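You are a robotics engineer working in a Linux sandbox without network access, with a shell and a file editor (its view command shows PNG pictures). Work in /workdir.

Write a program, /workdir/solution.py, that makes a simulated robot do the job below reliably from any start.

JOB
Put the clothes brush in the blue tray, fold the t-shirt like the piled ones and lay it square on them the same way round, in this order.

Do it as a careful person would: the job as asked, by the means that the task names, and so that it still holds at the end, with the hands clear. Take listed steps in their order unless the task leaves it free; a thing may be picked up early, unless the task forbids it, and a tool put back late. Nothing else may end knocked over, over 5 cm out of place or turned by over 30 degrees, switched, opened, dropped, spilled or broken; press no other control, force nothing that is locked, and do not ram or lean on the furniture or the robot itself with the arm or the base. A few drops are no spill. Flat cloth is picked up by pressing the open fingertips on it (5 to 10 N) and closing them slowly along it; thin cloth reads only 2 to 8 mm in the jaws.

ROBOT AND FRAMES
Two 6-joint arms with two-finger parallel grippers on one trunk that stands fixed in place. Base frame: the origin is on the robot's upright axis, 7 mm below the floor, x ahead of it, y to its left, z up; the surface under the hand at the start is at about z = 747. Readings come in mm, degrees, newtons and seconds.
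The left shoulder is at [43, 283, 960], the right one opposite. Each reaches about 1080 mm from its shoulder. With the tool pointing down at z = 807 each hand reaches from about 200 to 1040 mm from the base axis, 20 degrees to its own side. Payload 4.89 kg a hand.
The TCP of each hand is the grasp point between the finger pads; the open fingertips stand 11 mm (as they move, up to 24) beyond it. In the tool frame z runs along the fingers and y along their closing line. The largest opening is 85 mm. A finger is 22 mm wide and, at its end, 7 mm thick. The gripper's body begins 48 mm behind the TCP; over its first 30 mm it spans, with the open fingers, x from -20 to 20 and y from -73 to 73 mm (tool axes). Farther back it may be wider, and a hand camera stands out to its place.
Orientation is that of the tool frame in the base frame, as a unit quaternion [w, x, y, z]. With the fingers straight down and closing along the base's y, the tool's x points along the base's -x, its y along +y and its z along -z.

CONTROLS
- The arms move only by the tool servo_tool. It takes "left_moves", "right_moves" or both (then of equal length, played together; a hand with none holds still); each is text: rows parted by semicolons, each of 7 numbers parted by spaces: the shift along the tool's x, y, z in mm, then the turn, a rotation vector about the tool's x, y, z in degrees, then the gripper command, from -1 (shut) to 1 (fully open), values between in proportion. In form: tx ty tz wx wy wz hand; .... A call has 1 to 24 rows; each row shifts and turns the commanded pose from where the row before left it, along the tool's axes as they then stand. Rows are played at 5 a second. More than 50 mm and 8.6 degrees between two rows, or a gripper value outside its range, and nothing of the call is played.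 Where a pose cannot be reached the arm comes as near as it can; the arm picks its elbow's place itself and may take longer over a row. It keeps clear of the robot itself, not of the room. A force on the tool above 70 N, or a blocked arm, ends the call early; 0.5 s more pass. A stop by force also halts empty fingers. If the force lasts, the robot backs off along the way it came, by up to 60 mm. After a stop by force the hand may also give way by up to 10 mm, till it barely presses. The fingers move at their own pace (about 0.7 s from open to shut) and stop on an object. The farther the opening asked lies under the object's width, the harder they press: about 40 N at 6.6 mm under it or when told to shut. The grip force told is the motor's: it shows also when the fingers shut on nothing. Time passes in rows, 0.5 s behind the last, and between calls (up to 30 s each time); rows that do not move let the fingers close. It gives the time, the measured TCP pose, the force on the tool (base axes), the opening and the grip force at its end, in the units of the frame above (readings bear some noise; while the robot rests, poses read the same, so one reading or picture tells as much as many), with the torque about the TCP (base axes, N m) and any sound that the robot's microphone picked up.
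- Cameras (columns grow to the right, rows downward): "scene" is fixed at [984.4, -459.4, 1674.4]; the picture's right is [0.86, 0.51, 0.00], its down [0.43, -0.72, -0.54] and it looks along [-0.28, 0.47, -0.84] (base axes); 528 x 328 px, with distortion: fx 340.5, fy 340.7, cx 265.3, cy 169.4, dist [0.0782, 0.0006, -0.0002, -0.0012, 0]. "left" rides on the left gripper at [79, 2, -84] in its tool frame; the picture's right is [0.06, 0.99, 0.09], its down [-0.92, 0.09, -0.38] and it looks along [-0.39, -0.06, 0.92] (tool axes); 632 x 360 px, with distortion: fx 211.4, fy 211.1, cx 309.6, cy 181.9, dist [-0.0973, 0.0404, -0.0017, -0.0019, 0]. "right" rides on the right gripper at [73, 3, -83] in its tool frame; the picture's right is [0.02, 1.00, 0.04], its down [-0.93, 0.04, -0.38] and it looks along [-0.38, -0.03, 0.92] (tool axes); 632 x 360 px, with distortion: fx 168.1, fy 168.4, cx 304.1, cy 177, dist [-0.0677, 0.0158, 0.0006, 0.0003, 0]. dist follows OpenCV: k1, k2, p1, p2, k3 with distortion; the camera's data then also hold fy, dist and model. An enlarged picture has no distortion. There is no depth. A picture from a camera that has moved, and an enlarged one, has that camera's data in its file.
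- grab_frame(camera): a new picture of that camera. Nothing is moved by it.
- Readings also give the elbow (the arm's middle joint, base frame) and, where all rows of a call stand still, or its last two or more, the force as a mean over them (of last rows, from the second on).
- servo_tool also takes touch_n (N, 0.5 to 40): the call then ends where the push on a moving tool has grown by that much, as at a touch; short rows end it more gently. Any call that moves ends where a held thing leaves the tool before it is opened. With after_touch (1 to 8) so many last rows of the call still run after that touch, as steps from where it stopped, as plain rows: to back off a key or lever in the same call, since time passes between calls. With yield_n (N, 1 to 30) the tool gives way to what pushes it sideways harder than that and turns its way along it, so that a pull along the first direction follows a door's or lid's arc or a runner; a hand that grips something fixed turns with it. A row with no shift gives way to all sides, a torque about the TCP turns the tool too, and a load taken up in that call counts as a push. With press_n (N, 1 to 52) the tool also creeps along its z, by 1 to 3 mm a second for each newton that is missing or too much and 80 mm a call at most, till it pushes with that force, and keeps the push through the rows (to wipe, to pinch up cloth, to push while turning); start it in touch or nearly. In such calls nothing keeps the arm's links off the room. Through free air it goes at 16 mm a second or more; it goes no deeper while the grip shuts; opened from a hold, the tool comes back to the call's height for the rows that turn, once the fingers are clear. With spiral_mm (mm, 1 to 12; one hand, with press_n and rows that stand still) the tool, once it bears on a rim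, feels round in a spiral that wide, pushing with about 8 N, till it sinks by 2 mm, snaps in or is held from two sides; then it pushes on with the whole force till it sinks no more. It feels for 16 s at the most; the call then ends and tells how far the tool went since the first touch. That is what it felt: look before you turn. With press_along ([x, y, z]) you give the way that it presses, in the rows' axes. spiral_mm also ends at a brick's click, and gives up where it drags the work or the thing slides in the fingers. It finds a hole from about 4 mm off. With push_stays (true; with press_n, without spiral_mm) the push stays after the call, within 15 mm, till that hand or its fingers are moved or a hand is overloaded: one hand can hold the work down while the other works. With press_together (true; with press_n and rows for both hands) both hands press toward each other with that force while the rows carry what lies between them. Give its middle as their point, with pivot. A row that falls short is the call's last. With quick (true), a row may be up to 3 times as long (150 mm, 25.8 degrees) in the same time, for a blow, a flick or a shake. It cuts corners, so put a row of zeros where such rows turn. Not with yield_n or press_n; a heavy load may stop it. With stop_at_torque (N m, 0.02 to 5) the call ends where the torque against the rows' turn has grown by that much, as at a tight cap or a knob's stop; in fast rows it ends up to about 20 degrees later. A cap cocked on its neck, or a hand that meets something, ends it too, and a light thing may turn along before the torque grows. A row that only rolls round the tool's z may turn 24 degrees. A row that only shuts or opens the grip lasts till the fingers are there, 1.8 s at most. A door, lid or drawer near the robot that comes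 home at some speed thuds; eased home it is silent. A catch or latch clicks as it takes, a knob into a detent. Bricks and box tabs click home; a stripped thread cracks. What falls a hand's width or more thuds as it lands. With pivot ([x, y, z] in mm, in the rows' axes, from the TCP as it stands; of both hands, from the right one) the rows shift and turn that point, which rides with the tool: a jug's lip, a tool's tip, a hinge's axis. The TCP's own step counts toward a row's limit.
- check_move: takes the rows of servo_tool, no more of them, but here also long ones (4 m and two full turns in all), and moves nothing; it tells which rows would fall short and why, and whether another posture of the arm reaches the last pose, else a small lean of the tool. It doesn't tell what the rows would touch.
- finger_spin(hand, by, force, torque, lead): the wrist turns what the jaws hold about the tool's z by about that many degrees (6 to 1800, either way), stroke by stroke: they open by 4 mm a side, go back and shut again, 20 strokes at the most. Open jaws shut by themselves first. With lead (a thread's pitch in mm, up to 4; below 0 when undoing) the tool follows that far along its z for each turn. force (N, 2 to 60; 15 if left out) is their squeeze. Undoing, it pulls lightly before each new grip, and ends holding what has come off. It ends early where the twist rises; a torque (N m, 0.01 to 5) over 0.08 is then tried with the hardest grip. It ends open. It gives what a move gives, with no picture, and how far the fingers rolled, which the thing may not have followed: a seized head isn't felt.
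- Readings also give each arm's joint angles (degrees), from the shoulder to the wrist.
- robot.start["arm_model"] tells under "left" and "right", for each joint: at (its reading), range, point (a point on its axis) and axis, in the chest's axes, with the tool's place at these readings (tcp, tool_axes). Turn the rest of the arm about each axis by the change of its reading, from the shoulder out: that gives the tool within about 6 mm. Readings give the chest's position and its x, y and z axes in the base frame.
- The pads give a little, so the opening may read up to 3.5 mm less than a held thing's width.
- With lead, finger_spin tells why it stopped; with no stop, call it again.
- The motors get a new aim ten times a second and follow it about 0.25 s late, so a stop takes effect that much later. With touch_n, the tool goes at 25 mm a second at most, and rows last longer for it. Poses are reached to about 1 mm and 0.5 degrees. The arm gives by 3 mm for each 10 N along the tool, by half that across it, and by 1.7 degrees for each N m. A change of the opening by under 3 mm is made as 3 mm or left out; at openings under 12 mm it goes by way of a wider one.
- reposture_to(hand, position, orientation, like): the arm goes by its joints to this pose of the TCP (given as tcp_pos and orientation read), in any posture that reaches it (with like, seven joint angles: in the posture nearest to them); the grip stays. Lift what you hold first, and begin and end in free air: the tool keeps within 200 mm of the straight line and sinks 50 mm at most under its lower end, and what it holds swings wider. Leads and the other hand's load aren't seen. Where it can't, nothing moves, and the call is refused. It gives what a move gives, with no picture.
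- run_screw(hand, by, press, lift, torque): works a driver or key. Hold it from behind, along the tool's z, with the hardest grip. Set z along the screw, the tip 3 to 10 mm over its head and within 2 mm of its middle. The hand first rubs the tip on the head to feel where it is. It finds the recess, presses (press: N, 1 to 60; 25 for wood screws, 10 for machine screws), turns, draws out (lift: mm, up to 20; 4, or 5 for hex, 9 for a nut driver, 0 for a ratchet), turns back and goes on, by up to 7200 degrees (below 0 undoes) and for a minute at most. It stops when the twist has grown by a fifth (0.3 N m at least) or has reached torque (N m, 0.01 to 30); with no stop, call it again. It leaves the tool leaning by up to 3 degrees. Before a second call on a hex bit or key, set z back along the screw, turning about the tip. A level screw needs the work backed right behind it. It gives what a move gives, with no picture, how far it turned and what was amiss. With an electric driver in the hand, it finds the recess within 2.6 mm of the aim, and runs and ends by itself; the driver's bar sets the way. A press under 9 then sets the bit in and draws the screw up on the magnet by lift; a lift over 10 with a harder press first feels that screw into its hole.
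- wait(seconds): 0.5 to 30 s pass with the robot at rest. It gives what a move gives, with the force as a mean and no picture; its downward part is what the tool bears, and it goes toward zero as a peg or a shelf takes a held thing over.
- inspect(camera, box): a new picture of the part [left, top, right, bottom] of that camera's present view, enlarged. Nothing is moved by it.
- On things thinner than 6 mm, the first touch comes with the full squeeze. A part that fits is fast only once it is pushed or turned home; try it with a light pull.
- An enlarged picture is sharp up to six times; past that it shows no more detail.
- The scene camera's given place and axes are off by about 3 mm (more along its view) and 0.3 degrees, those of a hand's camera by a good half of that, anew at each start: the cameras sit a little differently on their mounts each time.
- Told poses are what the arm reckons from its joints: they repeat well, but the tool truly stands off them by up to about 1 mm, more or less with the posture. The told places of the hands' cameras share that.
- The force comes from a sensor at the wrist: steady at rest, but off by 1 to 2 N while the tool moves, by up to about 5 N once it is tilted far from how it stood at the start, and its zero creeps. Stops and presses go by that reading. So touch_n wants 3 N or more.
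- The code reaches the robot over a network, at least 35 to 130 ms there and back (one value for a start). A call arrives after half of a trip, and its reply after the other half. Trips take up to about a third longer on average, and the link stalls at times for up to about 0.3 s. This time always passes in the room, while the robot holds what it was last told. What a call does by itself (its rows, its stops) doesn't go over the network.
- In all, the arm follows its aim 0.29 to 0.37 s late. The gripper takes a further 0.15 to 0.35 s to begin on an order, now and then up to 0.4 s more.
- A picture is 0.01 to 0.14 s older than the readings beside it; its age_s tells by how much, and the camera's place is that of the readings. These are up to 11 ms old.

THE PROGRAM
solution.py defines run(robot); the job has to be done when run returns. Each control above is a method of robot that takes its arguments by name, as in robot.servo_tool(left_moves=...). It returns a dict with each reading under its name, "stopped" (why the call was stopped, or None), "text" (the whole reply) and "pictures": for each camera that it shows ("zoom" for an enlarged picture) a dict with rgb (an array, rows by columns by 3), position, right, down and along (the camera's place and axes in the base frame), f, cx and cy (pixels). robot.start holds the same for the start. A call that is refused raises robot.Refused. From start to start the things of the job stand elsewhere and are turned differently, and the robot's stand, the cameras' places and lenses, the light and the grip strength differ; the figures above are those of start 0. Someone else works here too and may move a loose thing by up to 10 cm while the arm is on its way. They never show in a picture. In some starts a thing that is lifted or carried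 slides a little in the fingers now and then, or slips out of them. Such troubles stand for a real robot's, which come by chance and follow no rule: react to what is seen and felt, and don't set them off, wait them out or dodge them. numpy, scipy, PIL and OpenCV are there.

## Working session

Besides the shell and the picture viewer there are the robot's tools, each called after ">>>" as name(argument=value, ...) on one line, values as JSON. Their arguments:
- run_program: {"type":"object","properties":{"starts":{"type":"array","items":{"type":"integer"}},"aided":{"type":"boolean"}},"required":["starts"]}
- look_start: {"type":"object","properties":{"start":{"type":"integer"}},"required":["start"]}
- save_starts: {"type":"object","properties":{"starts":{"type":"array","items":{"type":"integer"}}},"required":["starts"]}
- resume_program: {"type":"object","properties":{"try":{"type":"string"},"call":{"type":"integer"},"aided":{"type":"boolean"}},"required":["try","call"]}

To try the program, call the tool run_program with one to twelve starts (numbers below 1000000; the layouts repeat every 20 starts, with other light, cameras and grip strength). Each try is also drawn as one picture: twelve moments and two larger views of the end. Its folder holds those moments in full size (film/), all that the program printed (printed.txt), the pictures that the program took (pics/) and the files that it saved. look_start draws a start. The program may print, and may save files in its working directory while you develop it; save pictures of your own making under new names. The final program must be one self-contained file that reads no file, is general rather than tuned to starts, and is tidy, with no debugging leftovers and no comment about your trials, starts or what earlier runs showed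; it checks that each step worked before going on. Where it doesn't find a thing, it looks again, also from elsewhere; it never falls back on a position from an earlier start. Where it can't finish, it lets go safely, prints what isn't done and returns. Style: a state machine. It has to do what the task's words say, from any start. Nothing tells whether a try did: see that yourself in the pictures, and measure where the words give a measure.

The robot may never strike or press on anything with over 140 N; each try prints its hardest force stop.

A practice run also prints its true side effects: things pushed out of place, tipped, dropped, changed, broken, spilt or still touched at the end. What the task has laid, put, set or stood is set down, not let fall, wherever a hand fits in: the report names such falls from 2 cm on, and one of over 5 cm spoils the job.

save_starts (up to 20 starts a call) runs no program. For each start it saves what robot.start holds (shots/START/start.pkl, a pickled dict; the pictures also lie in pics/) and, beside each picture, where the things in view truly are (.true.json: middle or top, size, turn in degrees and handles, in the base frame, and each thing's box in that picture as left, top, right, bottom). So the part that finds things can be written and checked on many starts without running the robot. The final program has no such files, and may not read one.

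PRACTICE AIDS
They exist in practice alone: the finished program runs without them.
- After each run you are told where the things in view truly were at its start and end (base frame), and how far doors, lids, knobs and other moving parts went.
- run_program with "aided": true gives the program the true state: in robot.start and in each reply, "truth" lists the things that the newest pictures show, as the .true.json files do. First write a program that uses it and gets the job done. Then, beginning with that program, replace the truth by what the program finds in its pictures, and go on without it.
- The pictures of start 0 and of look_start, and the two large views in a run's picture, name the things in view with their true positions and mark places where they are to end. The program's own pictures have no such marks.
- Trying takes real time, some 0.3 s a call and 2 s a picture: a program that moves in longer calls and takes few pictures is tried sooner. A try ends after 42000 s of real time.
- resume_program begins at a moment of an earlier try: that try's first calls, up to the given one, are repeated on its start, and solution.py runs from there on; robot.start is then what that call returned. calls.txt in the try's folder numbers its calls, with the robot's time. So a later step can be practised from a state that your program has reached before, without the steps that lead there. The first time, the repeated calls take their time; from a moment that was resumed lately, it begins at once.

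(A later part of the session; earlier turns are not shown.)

```bash
cd /workdir; cat src/d_see.py
```

```text
# ---------------------------------------------------------------- pictures

def project(camera, points):
    """Columns and rows of these points in a camera's picture; far outside where it can't see them."""
    ray = points - camera["position"]
    depth = ray @ camera["along"]
    x, y = (ray @ camera[axis] / np.maximum(depth, 1.0) for axis in ("right", "down"))
    r = np.minimum(x * x + y * y, 9.0)
    valid = (depth > 1) & (r < 9)
    if camera.get("dist") is not None:
        k1, k2, p1, p2, k3 = camera["dist"]
        valid &= 1 + 3 * k1 * r + 5 * k2 * r ** 2 + 7 * k3 * r ** 3 > 0.2
        gain = 1 + k1 * r + k2 * r ** 2 + k3 * r ** 3
        x, y = (x * gain + 2 * p1 * x * y + p2 * (r + 2 * x * x),
                y * gain + 2 * p2 * x * y + p1 * (r + 2 * y * y))
    return (np.where(valid, camera["f"] * x + camera["cx"], -1e3),
            np.where(valid, camera.get("fy", camera["f"]) * y + camera["cy"], -1e3))


def ramp(value, low, high):
    return np.clip((value - low) / (high - low), 0, 1).astype(np.float32)


def disc(radius):
    return cv2.getStructuringElement(cv2.MORPH_ELLIPSE, (2 * int(radius) + 1,) * 2)


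class View:
    """A hand camera's picture, sorted into colour layers against the table's own colour."""

    def __init__(self, picture, pose, tone=58.0):
        """`tone` is the hue that the cloth is expected to have, or a low guess at it."""
        self.camera, self.pose = picture, pose
        log = np.log(cv2.GaussianBlur(np.float32(picture["rgb"]), (0, 0), 0.7) + 6)
        red, green, light = log[..., 0] - log[..., 1], log[..., 1] - log[..., 2], log[..., :2].mean(-1)
        plain = (np.abs(red + green) < 0.35) & (light > np.percentile(light, 90) - 1.2)
        if plain.mean() > 0.03:
            table = plain & (red + green <= np.median((red + green)[plain]))  # bluer than the floor
            red, green = red - np.median(red[table]), green - np.median(green[table])
        hue = np.degrees(np.arctan2(green, red))
        cloth, strength = (green > 0.38) & (hue > tone - 8) & (hue < 100), 0.8
        if cloth.mean() > 0.01:
            strength, tone = np.median(green[cloth]), np.percentile(hue[cloth], 60)
        self.tone = tone
        self.layers = {
            "yellow": ramp(green / strength, 0.22, 0.72) * ramp(tone - hue, 20, 10),
            "brown": ramp(red, 0.1, 0.22) * ramp(red, 0.7, 0.58) * ramp(hue, -12, -2) * ramp(tone - hue, 4, 11),
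            "blue": ramp(-red - green, 0.03, 0.15),
            "light": np.float32(light),
        }
        with_glare = cv2.morphologyEx(cv2.erode(self.layers["brown"], disc(3)), cv2.MORPH_CLOSE, np.ones((1, 121)))
        self.layers["near brown"] = cv2.dilate(with_glare, disc(7))

    def hidden(self, points):
        """Which of these points the camera's own hand covers."""
        eye = (self.camera["position"] - self.pose.pos) @ self.pose.rot
        ray = np.float32((points - self.camera["position"]) @ self.pose.rot)
        slope_x, slope_y = (ray[..., i] / np.maximum(ray[..., 2], 1.0) for i in (0, 1))
        half, tip = self.pose.gap / 2, tip_length(self.pose.gap)
        hidden = slope_x < -1.3
        for z in np.arange(tip + 3, -56, -8):
            inner = np.interp(z, [-50, tip - 36], [0, half - 4])
            outer = np.interp(z, [-35, tip - 25, tip], [78, half + 22, half + 13])
            y = np.abs(eye[1] + slope_y * (z - eye[2]))
            hidden |= (np.abs(eye[0] + slope_x * (z - eye[2])) < 16) & (y > inner) & (y < outer)
        return hidden

    def read(self, layer, points):
        """The layer's values at these points, and whether each is in the picture."""
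        image = self.layers[layer]
        u, v = project(self.camera, points)
        inside = (u > 1) & (v > 1) & (u < image.shape[1] - 2) & (v < image.shape[0] - 2)
        return ndimage.map_coordinates(image, [v, u], order=1, mode="nearest"), inside

    def sample(self, layer, points):
        values, inside = self.read(layer, points)
        if layer == "blue":
            inside &= self.read("near brown", points)[0] < 0.5
        return values, inside & ~self.hidden(points)


class Chart:
    """A level grid in a frame, for looking at the views from straight above."""

    def __init__(self, frame, along, across, cell):
        self.frame, self.cell = frame, cell
        self.a, self.b = np.meshgrid(np.arange(along[0], along[1] + 1e-6, cell),
                                     np.arange(across[0], across[1] + 1e-6, cell), indexing="ij")
        self.points = frame.at(self.a, self.b)

    def layer(self, views, name):
        """The layer, mostly from the steepest view of each cell, and which cells are seen at all."""
        total, weights = np.zeros(self.a.shape), np.zeros(self.a.shape)
        for view in views:
            values, seen = view.sample(name, self.points)
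            ray = view.camera["position"] - self.points
            weight = seen * (ray[..., 2] / np.linalg.norm(ray, axis=-1)) ** 24
            total, weights = total + weight * values, weights + weight
        return np.float32(total / np.maximum(weights, 1e-30)), weights > 0

    def filled(self, polygon):
        cells = (np.asarray(polygon) - [self.a[0, 0], self.b[0, 0]])[:, ::-1] / self.cell
        return cv2.fillPoly(np.zeros(self.a.shape, np.uint8), [np.int32(np.round(cells * 16))], 1, shift=4) > 0

    def opened(self, mask, radius):
        return cv2.morphologyEx(np.uint8(mask), cv2.MORPH_OPEN, disc(radius / self.cell)) > 0

    def grown(self, mask, radius):
        return cv2.dilate(np.uint8(mask), disc(radius / self.cell)) > 0

    def pieces(self, mask, least_area):
        """The connected parts of a mask, the largest first."""
        _, labels, stats, _ = cv2.connectedComponentsWithStats(np.uint8(mask))
        areas = stats[1:, cv2.CC_STAT_AREA] * self.cell ** 2
        return [labels == i + 1 for i in np.argsort(-areas) if areas[i] >= least_area]

    def rectangle(self, mask):
        """The smallest rectangle round a mask: its frame (along its length), length and width."""
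        (a, b), (length, width), yaw = cv2.minAreaRect(np.float32(np.c_[self.a[mask], self.b[mask]]))
        if length < width:
            length, width, yaw = width, length, yaw + 90
        return self.frame.moved(a, b, yaw=yaw), length + self.cell / 2, width + self.cell / 2


def work_chart(height, cell, near=None, reach=220):
    """A chart round a place, or else of all that the hands can reach."""
    if near is None:
        return Chart(Frame(0, 0, height), (120, 1120), (-760, 760), cell)
    return Chart(Frame(near[0], near[1], height), (-reach, reach), (-reach, reach), cell)


def best_match(chart, image, radius, pattern, yaws):
    """The frame in which a pattern (a function of a turned chart) matches the image best."""
    radius = chart.cell * round(radius / chart.cell)
    patch = Chart(Frame(0, 0, 0), (-radius, radius), (-radius, radius), chart.cell)
    found = []
    for yaw in yaws:
        score = cv2.filter2D(np.float32(image), -1, np.float32(pattern(patch, yaw)),
                             borderType=cv2.BORDER_CONSTANT)
        cell = np.unravel_index(score.argmax(), score.shape)
        found.append((score[cell], chart.a[cell], chart.b[cell], yaw))
    _, a, b, yaw = max(found)
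    return chart.frame.moved(a, b, yaw=yaw)


def match_outline(views, layer, chart, outline, yaws, within=True):
    """Roughly where a shape of this colour lies, `within` a part of the chart."""
    middle = (outline.min(0) + outline.max(0)) / 2

    def pattern(patch, yaw):
        shape = patch.filled(Frame(0, 0, 0, yaw).at(*(outline - middle).T)[:, :2])
        return 2.0 * shape - patch.grown(shape, 24)

    values, seen = chart.layer(views, layer)
    radius = np.linalg.norm(outline - middle, axis=1).max() + 24
    return best_match(chart, (2 * values * within - 0.8) * seen, radius, pattern, yaws).moved(*-middle)


def fit_outline(views, layer, frame, outline, free_height=False, slack=2.0):
    """Settle an outline on the colour edges. Gives its frame and the part of it that is confirmed."""
    spots, normals = [], []
    for p, q in zip(outline, np.roll(outline, -1, axis=0)):
        count = int(np.linalg.norm(q - p) / 10)
        spots += [p + (q - p) * (i + 0.5) / count for i in range(count)]
        normals += [unit([p[1] - q[1], q[0] - p[0]])] * count
    spots, normals = np.array(spots), np.array(normals)
    confirmed = 0.0
    for reach, scale in ((28, 5.0), (16, slack), (14, slack)):
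        steps = np.arange(-reach, reach + 1.0)
        lines = frame.at(*np.moveaxis(spots[:, None] + steps[:, None] * normals[:, None], -1, 0))
        index, edges, eyes = [], [], []
        for view in views:
            values, seen = view.sample(layer, lines)
            values = ndimage.uniform_filter1d(values, 3, axis=1)
            falls = (values[:, :-1] >= 0.5) & (values[:, 1:] < 0.5) & seen[:, :-1] & seen[:, 1:]
            for i in np.flatnonzero(falls.any(1)):
                j = min(np.flatnonzero(falls[i]), key=lambda j: abs(j - reach))
                index.append(i)
                edges.append(lines[i, j:j + 2].mean(0))
                eyes.append(view.camera["position"])
        if len(index) < 12:
            return frame, 0.0
        index, eyes = np.array(index), np.array(eyes)
        rays, height = np.array(edges) - eyes, frame.origin[2]

        def misfit(p):
            z = p[3] if free_height else height
            hits = eyes + rays * ((z - eyes[:, 2]) / rays[:, 2])[:, None]
            return ((Frame(p[0], p[1], z, p[2]).local(hits) - spots[index]) * normals[index]).sum(1)

        guess = [*frame.origin[:2], frame.yaw] + [height] * free_height
        fit = optimize.least_squares(misfit, guess, loss="cauchy", f_scale=scale, x_scale="jac", max_nfev=25)
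        frame = Frame(*fit.x[:2], fit.x[3] if free_height else height, fit.x[2])
        confirmed = len(set(index[np.abs(fit.fun) < 3 + slack])) / len(spots)
    return frame, confirmed


def box_outline(size):
    return np.array([(-1, 1), (1, 1), (1, -1), (-1, -1)]) * size[:2] / 2


def shirt_outline(folded):
    """The shirt's outline with these sides (1 left, -1 right) folded under."""
    outline = []
    for side in (1, -1):
        half = HALF_OUTLINE
        if side in folded:
            half = [(0, HEM_PINCH[1]), (470, SHOULDER_PINCH[1])] + [p for p in half if p[1] < SHOULDER_PINCH[1]]
        outline += [(a, side * b) for a, b in half][::side]
    return np.array(outline, float)


def off_pile(chart, pile, margin=0.0):
    return (np.abs(pile.local(chart.points)) > FOLDED / 2 + margin).any(-1)


def find_shirt(views, table, folded=(), near=None, pile=None, free_height=False):
    """The shirt's frame, at the middle of its hem and on the table, or None."""
    outline, lift = shirt_outline(folded), 8 if len(folded) == 2 else 4
    chart = work_chart(table + lift, 8, near, 440)
    frame = match_outline(views, "yellow", chart, outline, range(-60, 61, 4), pile is None or off_pile(chart, pile))
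    frame, confirmed = fit_outline(views, "yellow", frame, outline, free_height, 6 if len(folded) == 2 else 2)
    return frame.moved(height=-lift) if confirmed > 0.3 else None


def find_tray(views, table, near=None):
    """The tray's frame, at its middle and on the table, or None."""
    outline, lift = box_outline(TRAY), 0.8 * TRAY[2]
    chart = work_chart(table + lift, 8 if near is None else 5, near, 260)
    frame = match_outline(views, "blue", chart, outline, range(0, 180, 5))
    frame, confirmed = fit_outline(views, "blue", frame, outline, slack=6)
    return frame.moved(height=-lift) if confirmed > 0.4 else None


def find_brush(views, table, near=None):
    """The brush's frame, at its middle and on what it lies on, or None."""
    lift = 0.8 * BRUSH[2]
    chart = work_chart(table + lift, 4 if near is None else 2, near, 200)
    brown, _ = chart.layer(views, "brown")
    found = []
    for piece in chart.pieces(chart.opened(brown > 0.5, 6), 1800):
        frame, length, width = chart.rectangle(piece)
        fill = piece.sum() * chart.cell ** 2 / (length * width)
        if 115 < length < 175 and 15 < width < 75 and fill > 0.7:
            found.append((abs(length - BRUSH[0]) + abs(width - BRUSH[1]), frame.moved(height=-lift)))
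    return min(found, key=lambda f: f[0])[1] if found else None


def lies_there(view, brush):
    """Whether a close picture shows the brush on this frame, with room for the fingers beside it."""
    chart = Chart(brush.moved(height=0.9 * BRUSH[2]), (-56, 56), (-52, 52), 4)
    brown, seen = chart.layer([view], "brown")
    on, beside = seen & (np.abs(chart.b) < 10), seen & (np.abs(chart.b) > 34)
    return (brown[on] > 0.5).sum() >= 0.8 * on.sum() and (brown[beside] > 0.5).sum() <= 0.1 * beside.sum()


def bare_area(views, layer, frame, outline, margin):
    """The largest patch (mm2) well inside an outline where close pictures don't show its colour."""
    chart = Chart(frame, *zip(outline.min(0) - 8, outline.max(0) + 8), 3)
    values, seen = chart.layer(views, layer)
    covered = ndimage.binary_fill_holes((values > 0.5) | ~seen)
    bare = chart.opened(~covered & ~chart.grown(~chart.filled(outline), margin), 3)
    return max((piece.sum() for piece in chart.pieces(bare, 0)), default=0) * chart.cell ** 2


def print_pattern(a, b, blur):
    """How dark the chest print is at these places round the chest point."""
    return sum(dark * ramp(np.minimum(a - a0, a1 - a), -blur, blur) * ramp(np.minimum(b - b0, b1 - b), -blur, blur)
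               for a0, a1, b0, b1, dark in PRINT)


def find_print(views, height, near=None, apart_from=None):
    """The frame of a folded shirt's top, by its chest print: at its middle, along to the collar; or None."""
    chart = work_chart(height, 4, near)
    yellow, light = (chart.layer(views, name)[0] for name in ("yellow", "light"))
    cloth = cv2.morphologyEx(yellow, cv2.MORPH_CLOSE, disc(6)) > 0.5
    dark = np.minimum(cv2.morphologyEx(light, cv2.MORPH_BLACKHAT, disc(6)), 0.9) * ~chart.grown(~cloth, 8)
    if apart_from is not None:
        dark *= np.linalg.norm((chart.points - apart_from)[..., :2], axis=-1) > 170

    def pattern(patch, yaw):
        a, b = np.moveaxis(Frame(0, 0, 0, yaw).local(patch.points), -1, 0)
        field = (a > -112) & (a < 30) & (np.abs(b) < 62)
        shape = print_pattern(a, b, 4)
        return (shape - shape[field].mean()) * field

    frame = best_match(chart, dark, 128, pattern, range(0, 360, 8))
    a, b = (g.ravel() for g in np.meshgrid(np.arange(-108, 28, 2.5), np.arange(-60, 61, 2.5)))
    shape = print_pattern(a, b, 2.5)
    usable = [(v, v.sample("light", frame.at(a, b))[1]) for v in views]
    usable = [(view, seen) for view, seen in usable if seen.mean() > 0.8]
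    if not usable:
        return None

    def unlikeness(p):
        points = Frame(*p).at(a, b)
        return np.mean([np.corrcoef(view.read("light", points[seen])[0], shape[seen])[0, 1]
                        for view, seen in usable])

    guess = np.array([*frame.origin, frame.yaw])
    fit = optimize.minimize(unlikeness, guess, method="Nelder-Mead", options={
        "initial_simplex": np.vstack([guess, guess + np.diag([4, 4, 8, 4])]), "xatol": 0.2, "fatol": 1e-3})
    return Frame(*fit.x) if fit.fun < -0.6 and abs(fit.x[2] - height) < 45 else None


Flap = namedtuple("Flap", "crease tip depth area")


def find_flaps(views, shirt, folded=()):
    """The parts that are missing from the shirt's outline because they are turned over, the deepest first.

    Each has the frame of its crease (along: outward), and the place where its tip belongs.
    """
    chart = Chart(shirt.moved(height=8), (-20, 520), (-300, 300), 3)
    yellow, seen = chart.layer(views, "yellow")
    cloth = ndimage.binary_fill_holes(yellow > 0.5)
    whole = chart.filled(shirt_outline(folded))
    flaps = []
    for piece in chart.pieces(chart.opened(whole & seen & ~cloth, 6), 500):
        border = chart.grown(piece, 6) & cloth
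        if border.sum() < 8:
            continue
        line = np.float32(np.c_[chart.a[border], chart.b[border]])
        da, db, a, b = cv2.fitLine(line, cv2.DIST_HUBER, 0, 0.01, 0.01).ravel()
        cells = np.c_[chart.a[piece], chart.b[piece]]
        out = np.array([db, -da]) * np.sign((cells.mean(0) - [a, b]) @ [db, -da])
        beyond = (cells - [a, b]) @ out
        depth = beyond.max()
        tip = cells[beyond > depth - 5].mean(0)
        crease = shirt.moved(*(tip - out * ((tip - [a, b]) @ out)), yaw=heading(out))
        flaps.append(Flap(crease, shirt.at(*tip), depth, piece.sum() * chart.cell ** 2))
    return sorted(flaps, key=lambda flap: -flap.depth)


def sticking_out(views, shirt, side, pile):
    """How much of the shirt (mm2) lies well beyond the fold line on this side."""
    line = SHOULDER_PINCH[1] + 28
    chart = Chart(shirt.moved(height=8), (-20, 520), sorted((side * line, side * (line + 60))), 3)
    beyond = (chart.layer(views, "yellow")[0] > 0.5) & off_pile(chart, pile, 40)
    return chart.opened(beyond, 3).sum() * chart.cell ** 2


def top_layer(views, pile):
    """The places (along, across) that are covered by the pile with what lies on it."""
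    chart = Chart(pile.moved(height=16), (-190, 190), (-190, 190), 2)
    pieces = chart.pieces(chart.opened(chart.layer(views, "yellow")[0] > 0.5, 4), 0)
    return np.c_[chart.a[pieces[0]], chart.b[pieces[0]]] if pieces else np.zeros((1, 2))


def find_packet(views, table, near, pile):
    """The frame of the folded shirt on the table, at its middle and along to the collar; or None."""
    chest = find_print(views, table + 22, near, pile.origin)
    if chest is None:
        return None
    rough = Frame(*chest.at(*LAID_MIDDLE)[:2], table, chest.yaw)
    middle, _, yaw = cv2.minAreaRect(np.float32(top_layer(views, rough)))
    return rough.moved(*middle, yaw=wrap(yaw, 90))


def fold_edge(places, packet):
    """The frame at the middle of the cross fold of a folded shirt that covers these places."""
    ends = [places[np.abs(places[:, 1] - b) < 2, 0].min(initial=0) for b in range(-60, 61, 10)]
    across = places[np.abs(places[:, 0] - np.median(ends) - 40) < 20, 1]
    return packet.moved(np.median(ends), across.mean())
```

```bash
cd /workdir; cat src/e_plan.py src/f_eyes.py
```

```text
# ---------------------------------------------------------------- plans

def easiest_first(*choices):
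    """All combinations of these choices, those made of early entries first."""
    ranked = itertools.product(*(list(enumerate(choice)) for choice in choices))
    return [[value for _, value in mix] for mix in sorted(ranked, key=lambda mix: sum(i for i, _ in mix))]


def brush_pose(place, yaw, lean, height=0.0, gap=WIDE_OPEN):
    """A hand round the back of a brush that lies `height` above this place."""
    rot = leaned(tool_down(yaw), direction(yaw), lean)
    return Pose(place.at(height=BRUSH_GRIP + height), rot, gap)


def plan_brush(body, brush, goal):
    """Stations for one hand: round the brush, above it, above the goal, at the goal."""
    def plans():
        for lean, hand, pick, put in itertools.product((0, 10, -10, 20, -20, 28, -28), HANDS, (0, 180), (0, 180)):
            pick, put = wrap(brush.yaw, 180) + pick, wrap(goal.yaw, 180) + put
            yield [{hand: brush_pose(place, yaw, lean, height)} for place, yaw, height in
                   ((brush, pick, 0), (brush, pick, CARRY_HIGH), (goal, put, CARRY_HIGH), (goal, put, 0))]

    return body.choose(plans())


def plan_carry(body, hand, begin, end, pile, table):
    """Stations that carry the brush low round the pile to above `end`, or else high over it."""
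    def clear(a, b):
        for part in np.linspace(0, 1, 16):
            pose = between(a, b, part)
            along = unit(np.cross(pose.rot[:, 1], UP))
            spots = pile.local(pose.pos + np.outer([-0.5, 0, 0.5], BRUSH[0] * along))
            if np.linalg.norm(np.maximum(np.abs(spots) - FOLDED / 2, 0), axis=1).min() < 58:
                return False
        return True

    def plans():
        halfway = between(begin, end, 0.5)
        corners = [halfway.pos] + [end.pos + [ahead, -np.sign(end.pos[1] - begin.pos[1]) * 280, 0]
                                   for ahead in (-50, 0, 50)]
        for height, corner, other_way in itertools.product((CARRY_LOW, CARRY_HIGH), corners, (0, 180)):
            way = [begin, Pose((begin.pos + corner) / 2, turn(UP, other_way) @ halfway.rot, 0),
                   end._replace(pos=corner), end]
            way = [Pose(np.array([*p.pos[:2], table + BRUSH_GRIP + height]), p.rot, 0) for p in way]
            if height == CARRY_HIGH or all(map(clear, way, way[1:])):
                yield [{hand: pose} for pose in way]

    return body.choose(plans(), lambda plan: body.room_along(plan) + 10)


def plan_stroke(body, flap):
    """Stations for one hand that strokes a turned-over part back with its shut fingertips."""
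    def plans():
        hands = HANDS if flap.tip[1] > 0 else HANDS[::-1]
        for lean, hand, yaw in itertools.product((0, 10, -10, 20, -20, 30, -30), hands, (90, 270)):
            away = unit((flap.crease.origin - body.base[hand]) * [1, 1, 0])
            rot = leaned(tool_down(flap.crease.yaw + yaw), away, lean)
            yield [{hand: tips_at(flap.crease.at(a, 0, STROKE), rot, 0), OTHER[hand]: parked(OTHER[hand])}
                   for a in (-flap.depth - 15, flap.depth + 5)]

    return body.choose(plans())


def plan_side_fold(body, shirt, side):
    """Stations for both hands: on the fold line, with it lifted, and with it laid down again."""
    own = "left" if side > 0 else "right"
    path = ((0, CLOTH + 1), (SIDE_LIFT - 10, SIDE_LIFT), (0, CLOTH + 3))

    def plans():
        for far, sideways in itertools.product((own, OTHER[own]), (0, 5)):
            for far_lean, near_lean, swing in easiest_first((0, 8, 16, 24, 30), (0, 8, -8, 16, -16, 24, -24),
                                                            (0, 15, 30)):
                plan = []
                for i, (inward, height) in enumerate(path):
                    station = {}
                    for hand, (a, b), lean in ((far, SHOULDER_PINCH, far_lean), (OTHER[far], HEM_PINCH, near_lean)):
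                        rot = leaned(tool_down(shirt.yaw), shirt.along, lean)
                        tilt = swing if i == 1 else sideways * (hand != own)
                        rot = leaned(rot, -SIDE[hand] * shirt.across, tilt)
                        station[hand] = tips_at(shirt.at(a, side * (b - inward), height), rot, 0 if i else PINCH_GAP)
                    plan.append(station)
                yield plan

    return body.choose(plans())


def facing_hands(frame, a, b, height, gap, inward, swings):
    """The hands at either side of a frame's middle line, closing along it, with their cameras outward."""
    station = {}
    for hand, lean, swing in zip(HANDS, inward, swings):
        side = SIDE[hand]
        rot = leaned(leaned(tool_down(frame.yaw - 90 * side), -side * frame.across, lean), frame.along, swing)
        station[hand] = tips_at(frame.at(a, side * b, height), rot, gap)
    return station


def swing_pairs(*swings):
    return [pair for pair in easiest_first(swings, swings) if abs(pair[0] - pair[1]) <= 30]


def plan_laying(body, line, gap, swing, goal):
    """Stations for both hands: on a line across the shirt, up until it hangs, over the goal, and laid down there."""
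    apart = CROSS_PINCH[1]
    way_up = PEEL + [(PEEL[-1][0], goal.origin[2] - line.origin[2] + HANG + 35)]
    free, laid = swing_pairs(0, 15, -15, 30, 45, 60), swing_pairs(10, 20, 0, 30, -10, 40, -20, -30, -40)
    stops = [(line, 0, apart, 2 * CLOTH + 2, gap, [(swing, swing)]),
             *((line, ahead, apart, height, 0, free) for ahead, height in way_up),
             (goal, LANDING, apart, HANG + 35, 0, free), (goal, LAID_AT, apart, LAID_HEIGHT, 0, laid)]

    def plans():
        for inward in easiest_first((22, 14, 30, 6, -2), (26, 34, 42)):
            yield [body.choose([facing_hands(*stop, inward, pair)] for pair in swings)[0] for *stop, swings in stops]

    return body.choose(plans())


def plan_tipping(body, goal, laid):
    """Stations for the opened hands: they push over the roll that their pinch has left standing, and rise from it."""
    def plans():
        for short, swings in itertools.product((0, 10, 20), swing_pairs(-20, -10, -30, 0)):
            station = {hand: tips_at(goal.at(TIPPED_AT + short, SIDE[hand] * CROSS_PINCH[1], TIPPED_HEIGHT),
                                     leaned(laid[hand].rot, goal.along, swing), PINCH_GAP)
                       for hand, swing in zip(HANDS, swings)}
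            if all(abs(pose.rot[2, 1]) < 0.8 for pose in station.values()):  # else a knuckle drags on the shirt
                yield [station]

    tipped, = body.choose(plans())
    return [tipped, lifted(tipped, 25), lifted({hand: laid[hand]._replace(gap=PINCH_GAP) for hand in HANDS}, 40)]


def plan_pat(body, pile, along):
    """Stations for both hands that pat the sides of the pile's top layer in: beside it, and against it."""
    def plans():
        for swings, inward in itertools.product(swing_pairs(0, 10, -10, 20, -20),
                                                easiest_first((10, 0, 20, -10), (15, 25, 35, 45))):
            yield [facing_hands(pile, along, b, PAT_HEIGHT, PAT_GAP, inward, swings) for b in (PAT_FROM, PAT_TO)]

    return body.choose(plans())


# ---------------------------------------------------------------- looking

class Eyes:
    """Brings the hands' cameras over a place and takes their pictures."""

    CLEAR_ANGLE = 31.0  # from the tool's axis to where the fingers come into the picture

    def __init__(self, robot, arms):
        self.robot, self.arms, self.mounts, self.tones = robot, arms, {}, {}
        for hand in HANDS:
            picture, pose = robot.start["pictures"][hand], arms.measured(hand)
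            self.mounts[hand] = {**picture, "position": (picture["position"] - pose.pos) @ pose.rot,
                                 **{axis: picture[axis] @ pose.rot for axis in ("right", "down", "along")}}
            self.tones[hand] = View(picture, pose).tone

    def viewpoint(self, hand, eye, target, reach):
        """The pose with the camera at `eye` that shows `reach` before and behind the target."""
        mount = self.mounts[hand]
        top = np.degrees(np.arctan2(-mount["along"][0], mount["along"][2]) - np.arctan(mount["cy"] / mount["f"]))
        near, far = np.degrees(np.arctan2(target[0] - eye[0] + np.array([-reach, reach]), eye[2] - target[2]))
        lean = min((near + far - top - self.CLEAR_ANGLE) / 2, near - top - 2)
        rot = leaned(tool_down(), direction(0), lean)
        return Pose(np.asarray(eye, float) - rot @ mount["position"], rot, WIDE_OPEN)

    def take(self, hand, target=None, reach=None):
        """A picture from where the hand is, enlarged round the target if that gains detail."""
        mount, pose = self.mounts[hand], self.arms.measured(hand)
        if target is not None:
            camera = {**mount, "position": pose.pos + pose.rot @ mount["position"],
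                      **{axis: pose.rot @ mount[axis] for axis in ("right", "down", "along")}}
            u, v = project(camera, Frame(*target).at(*np.meshgrid(*np.outer(np.ones(2) * reach, [-1, 0, 1]))))
            rows, columns = mount["rgb"].shape[:2]
            box = [int(np.clip(value, 0, limit)) for value, limit in
                   ((u.min(), columns), (v.min(), rows), (u.max(), columns), (v.max(), rows))]
            if u.min() > -500 and 30 < box[2] - box[0] < 0.8 * columns and 30 < box[3] - box[1] < 0.8 * rows:
                return View(self.robot.inspect(camera=hand, box=box)["pictures"]["zoom"], pose, self.tones[hand])
        return View(self.robot.grab_frame(camera=hand)["pictures"][hand], pose, self.tones[hand])

    def look_with_both(self, target, reach, height, apart=170):
        """Pictures of a place from either side above it."""
        def plans():
            for back, inward, lower in easiest_first((50, 120, 190, 260, 330, -20), (1, 0.75, 0.5, 0.25, 0),
                                                     (0, 50, 100)):
                yield [{hand: self.viewpoint(hand, [target[0] - back, inward * target[1] + apart * SIDE[hand],
                                                    target[2] + height - lower], target, np.min(reach))
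                        for hand in HANDS}]

        self.arms.travel(self.arms.body.choose(plans())[0])
        return [self.take(hand, target, reach) for hand in HANDS]

    def look_with_one(self, target, reach, height):
        """A picture of a place from above it, by the hand on that side."""
        hand = "left" if target[1] > 0 else "right"
        plans = ([{hand: self.viewpoint(hand, target + [-back, 0, height], target, reach),
                   OTHER[hand]: parked(OTHER[hand])}] for back in (30, 100, -30, 170, -90, 240))
        self.arms.travel(self.arms.body.choose(plans)[0])
        return [self.take(hand, target, reach)]
```

```bash
cd /workdir; cat src/g_job.py
```

```text
# ---------------------------------------------------------------- the job

class Job:
    """The state machine: each state is a method that returns the next one, the last one None."""

    SURVEY_SPOTS = [(560, 50), (720, 250), (560, -200), (720, -100), (480, 350), (380, 0)]
    MOST_SETBACKS = 8

    def __init__(self, robot):
        self.robot = robot
        self.arms = Arms(robot)
        self.body = self.arms.body
        self.eyes = Eyes(robot, self.arms)
        self.note_table(747.0)
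        self.views = []
        self.shirt = self.brush = self.tray = self.pile = self.plan = self.brush_goal = None
        self.folded, self.flaps, self.tries = [], [], Counter()
        self.side, self.pat_at, self.way_back = -1, PAT_AT, []
        self.to_do = ["put the brush in the tray", "fold the t-shirt", "lay it square on the pile"]
        self.resume = self.survey

    def run(self):
        state = self.survey
        while state:
            try:
                state = state()
            except (Setback, self.robot.Refused) as setback:
                print(f"{state.__name__}: {setback}")
                if not self.may_try("recover", self.MOST_SETBACKS):
                    raise Failure("too many steps went wrong") from setback
                self.body.wanted += 12 * isinstance(setback, TooTight)
                state = self.recover

    # ---- helpers

    def note_table(self, height):
        self.table, self.body.floor = height, height + TRAVEL_HEIGHT

    def may_try(self, what, most):
        self.tries[what] += 1
        return self.tries[what] <= most

    def search(self, name, finder, views):
        """Look for a thing in the given views, then from one survey spot after the other."""
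        found = finder(views) if views else None
        for x, y in self.SURVEY_SPOTS:
            if found is None:
                self.views = self.eyes.look_with_both(np.array([x, y, self.table]), (350, 700), 590, 250)
                found = finder(self.views)
        if found is None:
            raise Failure(f"I can't find the {name}")
        return found

    def locate(self, name, finder, last_seen):
        """Look closely at where a thing was last seen; if it isn't there, search for it and look closely again."""
        for _ in range(3):
            if last_seen is None:
                last_seen = self.search(name, lambda views: finder(views, None), self.views)
            self.close_up = self.eyes.look_with_one(last_seen.origin, 170, 380)
            found = finder(self.close_up, last_seen.origin)
            if found is not None and np.linalg.norm(last_seen.local(found.origin)) < 50:
                return found
            last_seen, self.views = found, []
        raise Failure(f"I can't make out the {name}")

    def find_pile(self, views, near):
        chest = find_print(views, self.pile.origin[2] if self.pile else self.table + 58, near, self.shirt.at(340))
        return chest and chest.moved(*PILED_MIDDLE)

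    def note_pile(self, pile):
        self.pile, height = pile, max(pile.origin[2] - self.table, 40)
        self.body.avoid("pile", pile.moved(height=-height), [*FOLDED, height + 5])

    def feel(self, above):
        """The height at which shut fingertips meet something below this station, or None."""
        hand = next(iter(above))
        self.arms.travel(above)
        touched = any(self.arms.touch({hand: shifted(above[hand], -depth * UP)}, step=step)
                      for depth, step in ((36, 4.0), (85, 1.0)))
        height = tips_of(self.arms.measured(hand))[2]
        self.arms.move(above)
        return height if touched else None

    def approach(self, plan):
        """Hover over a plan's beginning, and make sure that the arms can follow it."""
        if self.body.room_for(plan) < ROOM / 3:
            raise Setback("that is out of the arms' reach")
        self.arms.travel(lifted(plan[0], 40))
        if self.arms.shortfall(plan) > 4 + (self.body.wanted - ROOM) / 3:
            raise TooTight("the arms would fall short")
        return plan

    def stuck_flap(self):
        """A turned-over part that reaches a fold line; those farther out fall open when their side hangs."""
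        return next((flap for flap in self.flaps if flap.area > 8000
                     or abs(self.shirt.local(flap.crease.at(-flap.depth))[1]) < SHOULDER_PINCH[1] + 15), None)

    def pinch(self, station, force, place, outline):
        """Pinch up the cloth under both hands, if it still fills the outline in which it was seen."""
        views = [self.eyes.take(hand) for hand in HANDS]
        bare = bare_area(views, "yellow", place.moved(height=CLOTH), outline, 16)
        if bare > 1500 + sum(flap.area for flap in self.flaps) / 2 and self.may_try("aim at the shirt", 3):
            raise Setback("the t-shirt is no longer where I aimed")
        self.arms.move(station, step=20)
        for wider in (0, 12):
            gap = station["left"].gap + wider
            self.arms.grip(HANDS, gap, gap, *np.linspace(gap, 0, 2 + int(gap / 18)), press_n=force)
            if all(self.arms.holds(hand) for hand in HANDS):
                return
            self.arms.move({hand: shifted(pose, 6 * UP)._replace(gap=gap + 12) for hand, pose in station.items()})
        raise Setback("the pinch caught no cloth")

    def lift_across(self, plan, place, outline):
        """Pinch the shirt across its width, and bring it hanging to where the plan lays it down."""
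        self.plan = self.approach(plan)
        across, *way_up, over_goal, _ = plan
        self.pinch(across, 8, place, outline)
        self.arms.move(*way_up, step=25)
        self.arms.move(over_goal, step=30)
        self.way_back = way_up[-1:]
        if not all(self.arms.holds(hand) for hand in HANDS):
            raise Setback("the t-shirt has left the fingers")

    def lay_down(self, goal):
        """Land the hanging shirt's ends, draw it back flat over the goal, and let go."""
        over_goal, laid = self.plan[-2:]
        self.way_back = [laid]
        self.arms.move(over_goal, lifted(over_goal, -43), laid, step=20)
        self.arms.touch(lifted(laid, 5 - LAID_HEIGHT), 4, 4)
        self.release(HANDS, *plan_tipping(self.body, goal, laid))

    def release(self, hands, *way_out):
        """Open just enough to let go, and leave by the given stations or else straight up."""
        self.way_back, self.body.wanted = [], ROOM
        opened = {hand: self.arms.aim[hand]._replace(gap=min(self.arms.gap(hand) + 24, WIDE_OPEN)) for hand in hands}
        self.arms.move(opened)
        if way_out:
            self.arms.move(lifted(opened, 6), *way_out, step=10)
        else:
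            self.arms.move(lifted(opened, 70), step=25)

    def let_go(self):
        """Set down whatever the hands hold."""
        self.arms.rest()
        way, self.way_back = self.way_back, []
        hands = [hand for hand in HANDS if self.arms.holds(hand)]
        if hands:
            self.arms.play(self.arms.rows(way, 25))
            station = {hand: self.arms.aim[hand] for hand in hands}
            drop = min(tips_of(pose)[2] for pose in station.values()) - self.table - CLOTH
            self.arms.touch(lifted(station, -drop), 5, 5)
            self.release(hands)

    # ---- states: getting to know the place

    def survey(self):
        self.shirt = self.search("t-shirt", lambda views: find_shirt(views, self.table, free_height=True), [])
        self.note_table(self.shirt.origin[2])
        self.note_pile(self.search("pile", lambda views: self.find_pile(views, None), self.views))
        return self.feel_table

    def feel_table(self):
        for b, a in itertools.product((-230, 230), (220, 140, 60)):
            hand, spot = "left" if b > 0 else "right", self.shirt.at(a, b)
            above = {hand: tips_at(spot + 50 * UP, tool_down(), 0), OTHER[hand]: parked(OTHER[hand])}
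            chart = work_chart(self.table + 10, 6, spot, 30)
            taken = any(chart.layer(self.views, name)[0].max() > 0.5 for name in ("yellow", "brown", "blue"))
            if taken or self.body.room(above) < ROOM / 2:
                continue
            height = self.feel(above)
            if height is not None and abs(height - self.table) < 18:
                self.note_table(height)
                self.resume = self.look_for_brush
                return self.look_for_brush
        raise Setback("I can't feel the table")

    # ---- states: the brush

    def look_for_brush(self):
        self.tray = self.locate("tray", lambda views, near: find_tray(views, self.table, near), self.tray)
        self.body.avoid("tray", self.tray, TRAY)
        self.brush = self.locate("brush", lambda views, near: find_brush(views, self.table, near), self.brush)
        corners = self.tray.local(self.brush.at(*box_outline(BRUSH).T))
        if (np.abs(corners) < TRAY[:2] / 2).all():
            self.to_do.pop(0)
            self.resume = self.examine_shirt
            return self.examine_shirt
        return self.aim_at_brush

    def aim_at_brush(self):
        """Come down over the brush. Where no one hand reaches both it and the tray, it is set down between them."""
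        for self.brush_goal in (self.tray, self.shirt.moved(200)):
            self.plan = plan_brush(self.body, self.brush, self.brush_goal)
            if self.body.room_for(self.plan) >= ROOM - 10:
                break
        hand, = self.plan[0]
        self.arms.travel({**self.plan[1], OTHER[hand]: parked(OTHER[hand])})
        views = [self.eyes.take(hand)]
        self.arms.move(lifted(self.plan[0], 32), step=25)
        views.append(self.eyes.take(hand))
        if not all(lies_there(view, self.brush) for view in views) and self.may_try("aim at the brush", 3):
            raise Setback("the brush is no longer where I aimed")
        return self.grasp_brush

    def grasp_brush(self):
        hand, = self.plan[0]
        if self.arms.touch(self.plan[0], 6, 5):
            raise Setback("the fingers met something beside the brush")
        self.arms.grip([hand], BRUSH[1] + 10, 0, 0)
        if not BRUSH[2] - 8 < self.arms.gap(hand) < BRUSH[1] + 10:
            raise Setback("the brush isn't in the fingers")
        return self.carry_brush

    def carry_brush(self):
        (hand, end), = self.plan[-1].items()
        self.brush = None
        way = plan_carry(self.body, hand, self.arms.aim[hand], end, self.pile, self.table)
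        self.arms.move(way[0], step=15)
        self.arms.move(*way[1:], step=35)
        self.way_back = way[::-1]
        if self.brush_goal is self.tray:
            bare = bare_area([self.eyes.take(hand)], "blue", self.tray.moved(height=TRAY[2] - 5), box_outline(TRAY), 10)
            if bare > 1000 and self.may_try("aim at the tray", 2):
                raise Setback("the tray is no longer where I aimed")
        return self.set_brush_down

    def set_brush_down(self):
        (hand, end), = self.plan[-1].items()
        below = {hand: shifted(end, -10 * UP)._replace(gap=0)}
        touched = self.arms.holds(hand) and self.arms.touch(below, 5, 2)
        if touched and self.arms.measured(hand).pos[2] > end.pos[2] + 10:
            self.arms.touch(below, 12, 2)  # levels a brush that has tilted in the fingers
        if not self.arms.holds(hand):
            raise Setback("the brush has left the fingers")
        if not touched or self.arms.measured(hand).pos[2] > end.pos[2] + TRAY[2] - 5:
            raise Setback("the brush hasn't come down where it should")
        self.release([hand])
        self.brush = Frame(*end.pos[:2], self.table)
        return self.look_for_brush

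    # ---- states: the shirt

    def examine_shirt(self):
        self.views = self.eyes.look_with_both(self.shirt.at(250), (285, 330), 600)
        self.shirt = self.search("t-shirt", lambda views: find_shirt(views, self.table, self.folded,
                                                                     self.shirt.at(250), self.pile), self.views)
        self.flaps = find_flaps(self.views, self.shirt, self.folded)
        if not self.folded and self.tries["stroke"] < 3 and self.stuck_flap():
            return self.stroke_flap
        for self.side in (-1, 1):
            if self.side not in self.folded or sticking_out(self.views, self.shirt, self.side, self.pile) > 1200:
                return self.fold_side
        return self.fold_across

    def stroke_flap(self):
        begin, end = self.approach(plan_stroke(self.body, self.stuck_flap()))
        self.tries["stroke"] += 1
        self.arms.move(begin, step=15)
        self.arms.move(end, step=20)
        return self.examine_shirt

    def fold_side(self):
        on_line, raised, laid = self.approach(plan_side_fold(self.body, self.shirt, self.side))
        if not self.may_try("side fold", 7):
            raise Failure("a side of the t-shirt won't stay folded")
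        self.pinch(on_line, 7, self.shirt, shirt_outline(self.folded))
        self.folded, self.way_back = list({*self.folded, self.side}), [lifted(laid, 10)]
        self.arms.move(raised, step=35)
        self.arms.move(laid, step=30)
        self.release(HANDS)
        return self.examine_shirt

    def fold_across(self):
        self.packet = self.shirt.moved(PACKET_AT)
        plan = plan_laying(self.body, self.shirt.moved(CROSS_PINCH[0]), STRIP_GAP, 0, self.packet)
        self.lift_across(plan, self.shirt, shirt_outline(self.folded))
        self.resume = self.examine_packet
        self.lay_down(self.packet)
        return self.examine_packet

    def examine_packet(self):
        self.packet = self.locate("folded t-shirt", lambda views, near: find_packet(views, self.table, near, self.pile),
                                  self.packet)
        places = top_layer(self.close_up, self.packet)
        self.edge, self.size = fold_edge(places, self.packet), np.ptp(places, axis=0)
        self.to_do.pop(0)
        self.resume = self.examine_pile
        return self.examine_pile

    def examine_pile(self):
        pile = self.locate("pile", self.find_pile, self.pile)
        hand = "left" if pile.origin[1] > 0 else "right"
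        height = self.feel({hand: tips_at(pile.at(height=66), tool_down(), 0), OTHER[hand]: parked(OTHER[hand])})
        if height is None:
            raise Setback("I can't feel the pile")
        self.note_pile(Frame(*pile.origin[:2], height, pile.yaw))
        return self.lift_packet

    def plan_stacking(self):
        return plan_laying(self.body, self.edge.moved(PACKET_PINCH), PACKET_GAP, PACKET_SWING, self.pile)

    def lift_packet(self):
        self.lift_across(self.plan_stacking(), self.packet, box_outline(self.size - 20))
        return self.lay_packet

    def lay_packet(self):
        pile = self.find_pile([self.eyes.take(hand) for hand in HANDS], self.pile.origin)
        if pile and max(np.linalg.norm(self.pile.local(pile.origin)), 2 * abs(wrap(pile.yaw - self.pile.yaw))) > 12:
            self.note_pile(Frame(*pile.origin[:2], self.pile.origin[2], pile.yaw))
            self.plan = self.plan_stacking()
        self.resume = self.check_pile
        self.body.floor = self.pile.origin[2] + TRAVEL_HEIGHT - 10
        self.lay_down(self.pile)
        return self.pat_sides

    def pat_sides(self):
        beside, against = self.approach(plan_pat(self.body, self.pile, self.pat_at))
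        if self.arms.touch(beside, 5, 5):
            raise Setback("the fingers met something beside the pile")
        self.arms.touch(against, 12, 5)
        self.arms.move(lifted(beside, 3), step=12)
        return self.check_pile

    def check_pile(self):
        for height in (380, 480):
            views = self.eyes.look_with_one(self.pile.origin, 180, height)
            chest = find_print(views, self.pile.origin[2] + 22, self.pile.origin)
            if chest:
                break
        else:
            raise Failure("the t-shirt's front doesn't show on the pile")
        places = top_layer(views, self.pile)
        overhang = np.abs(places) - FOLDED / 2
        if overhang[:, 1].max() > 14 and self.may_try("pat", 2):
            self.pat_at = np.clip(places[overhang[:, 1] > overhang[:, 1].max() - 3, 0].mean(), -75, 60)
            return self.pat_sides
        if overhang.max() > NEAT:
            raise Failure("the t-shirt hangs over the pile's edge")
        if np.abs(self.pile.local(chest.at(*LAID_MIDDLE))).max() > NEAT or abs(wrap(chest.yaw - self.pile.yaw)) > 10:
            raise Failure("the t-shirt lies askew on the pile")
        self.to_do.pop(0)
        self.resume = self.finish
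        return self.finish

    def finish(self):
        self.arms.travel({hand: parked(hand) for hand in HANDS})

    def recover(self):
        self.let_go()
        self.views = []
        return self.resume


def run(robot):
    job = Job(robot)
    try:
        job.run()
    except Failure as failure:
        print(f"Stopped: {failure}. Not done: {', '.join(job.to_do)}.")
        try:
            job.let_go()
            job.finish()
        except (Setback, robot.Refused) as setback:
            print(f"The hands may not be clear: {setback}")
```

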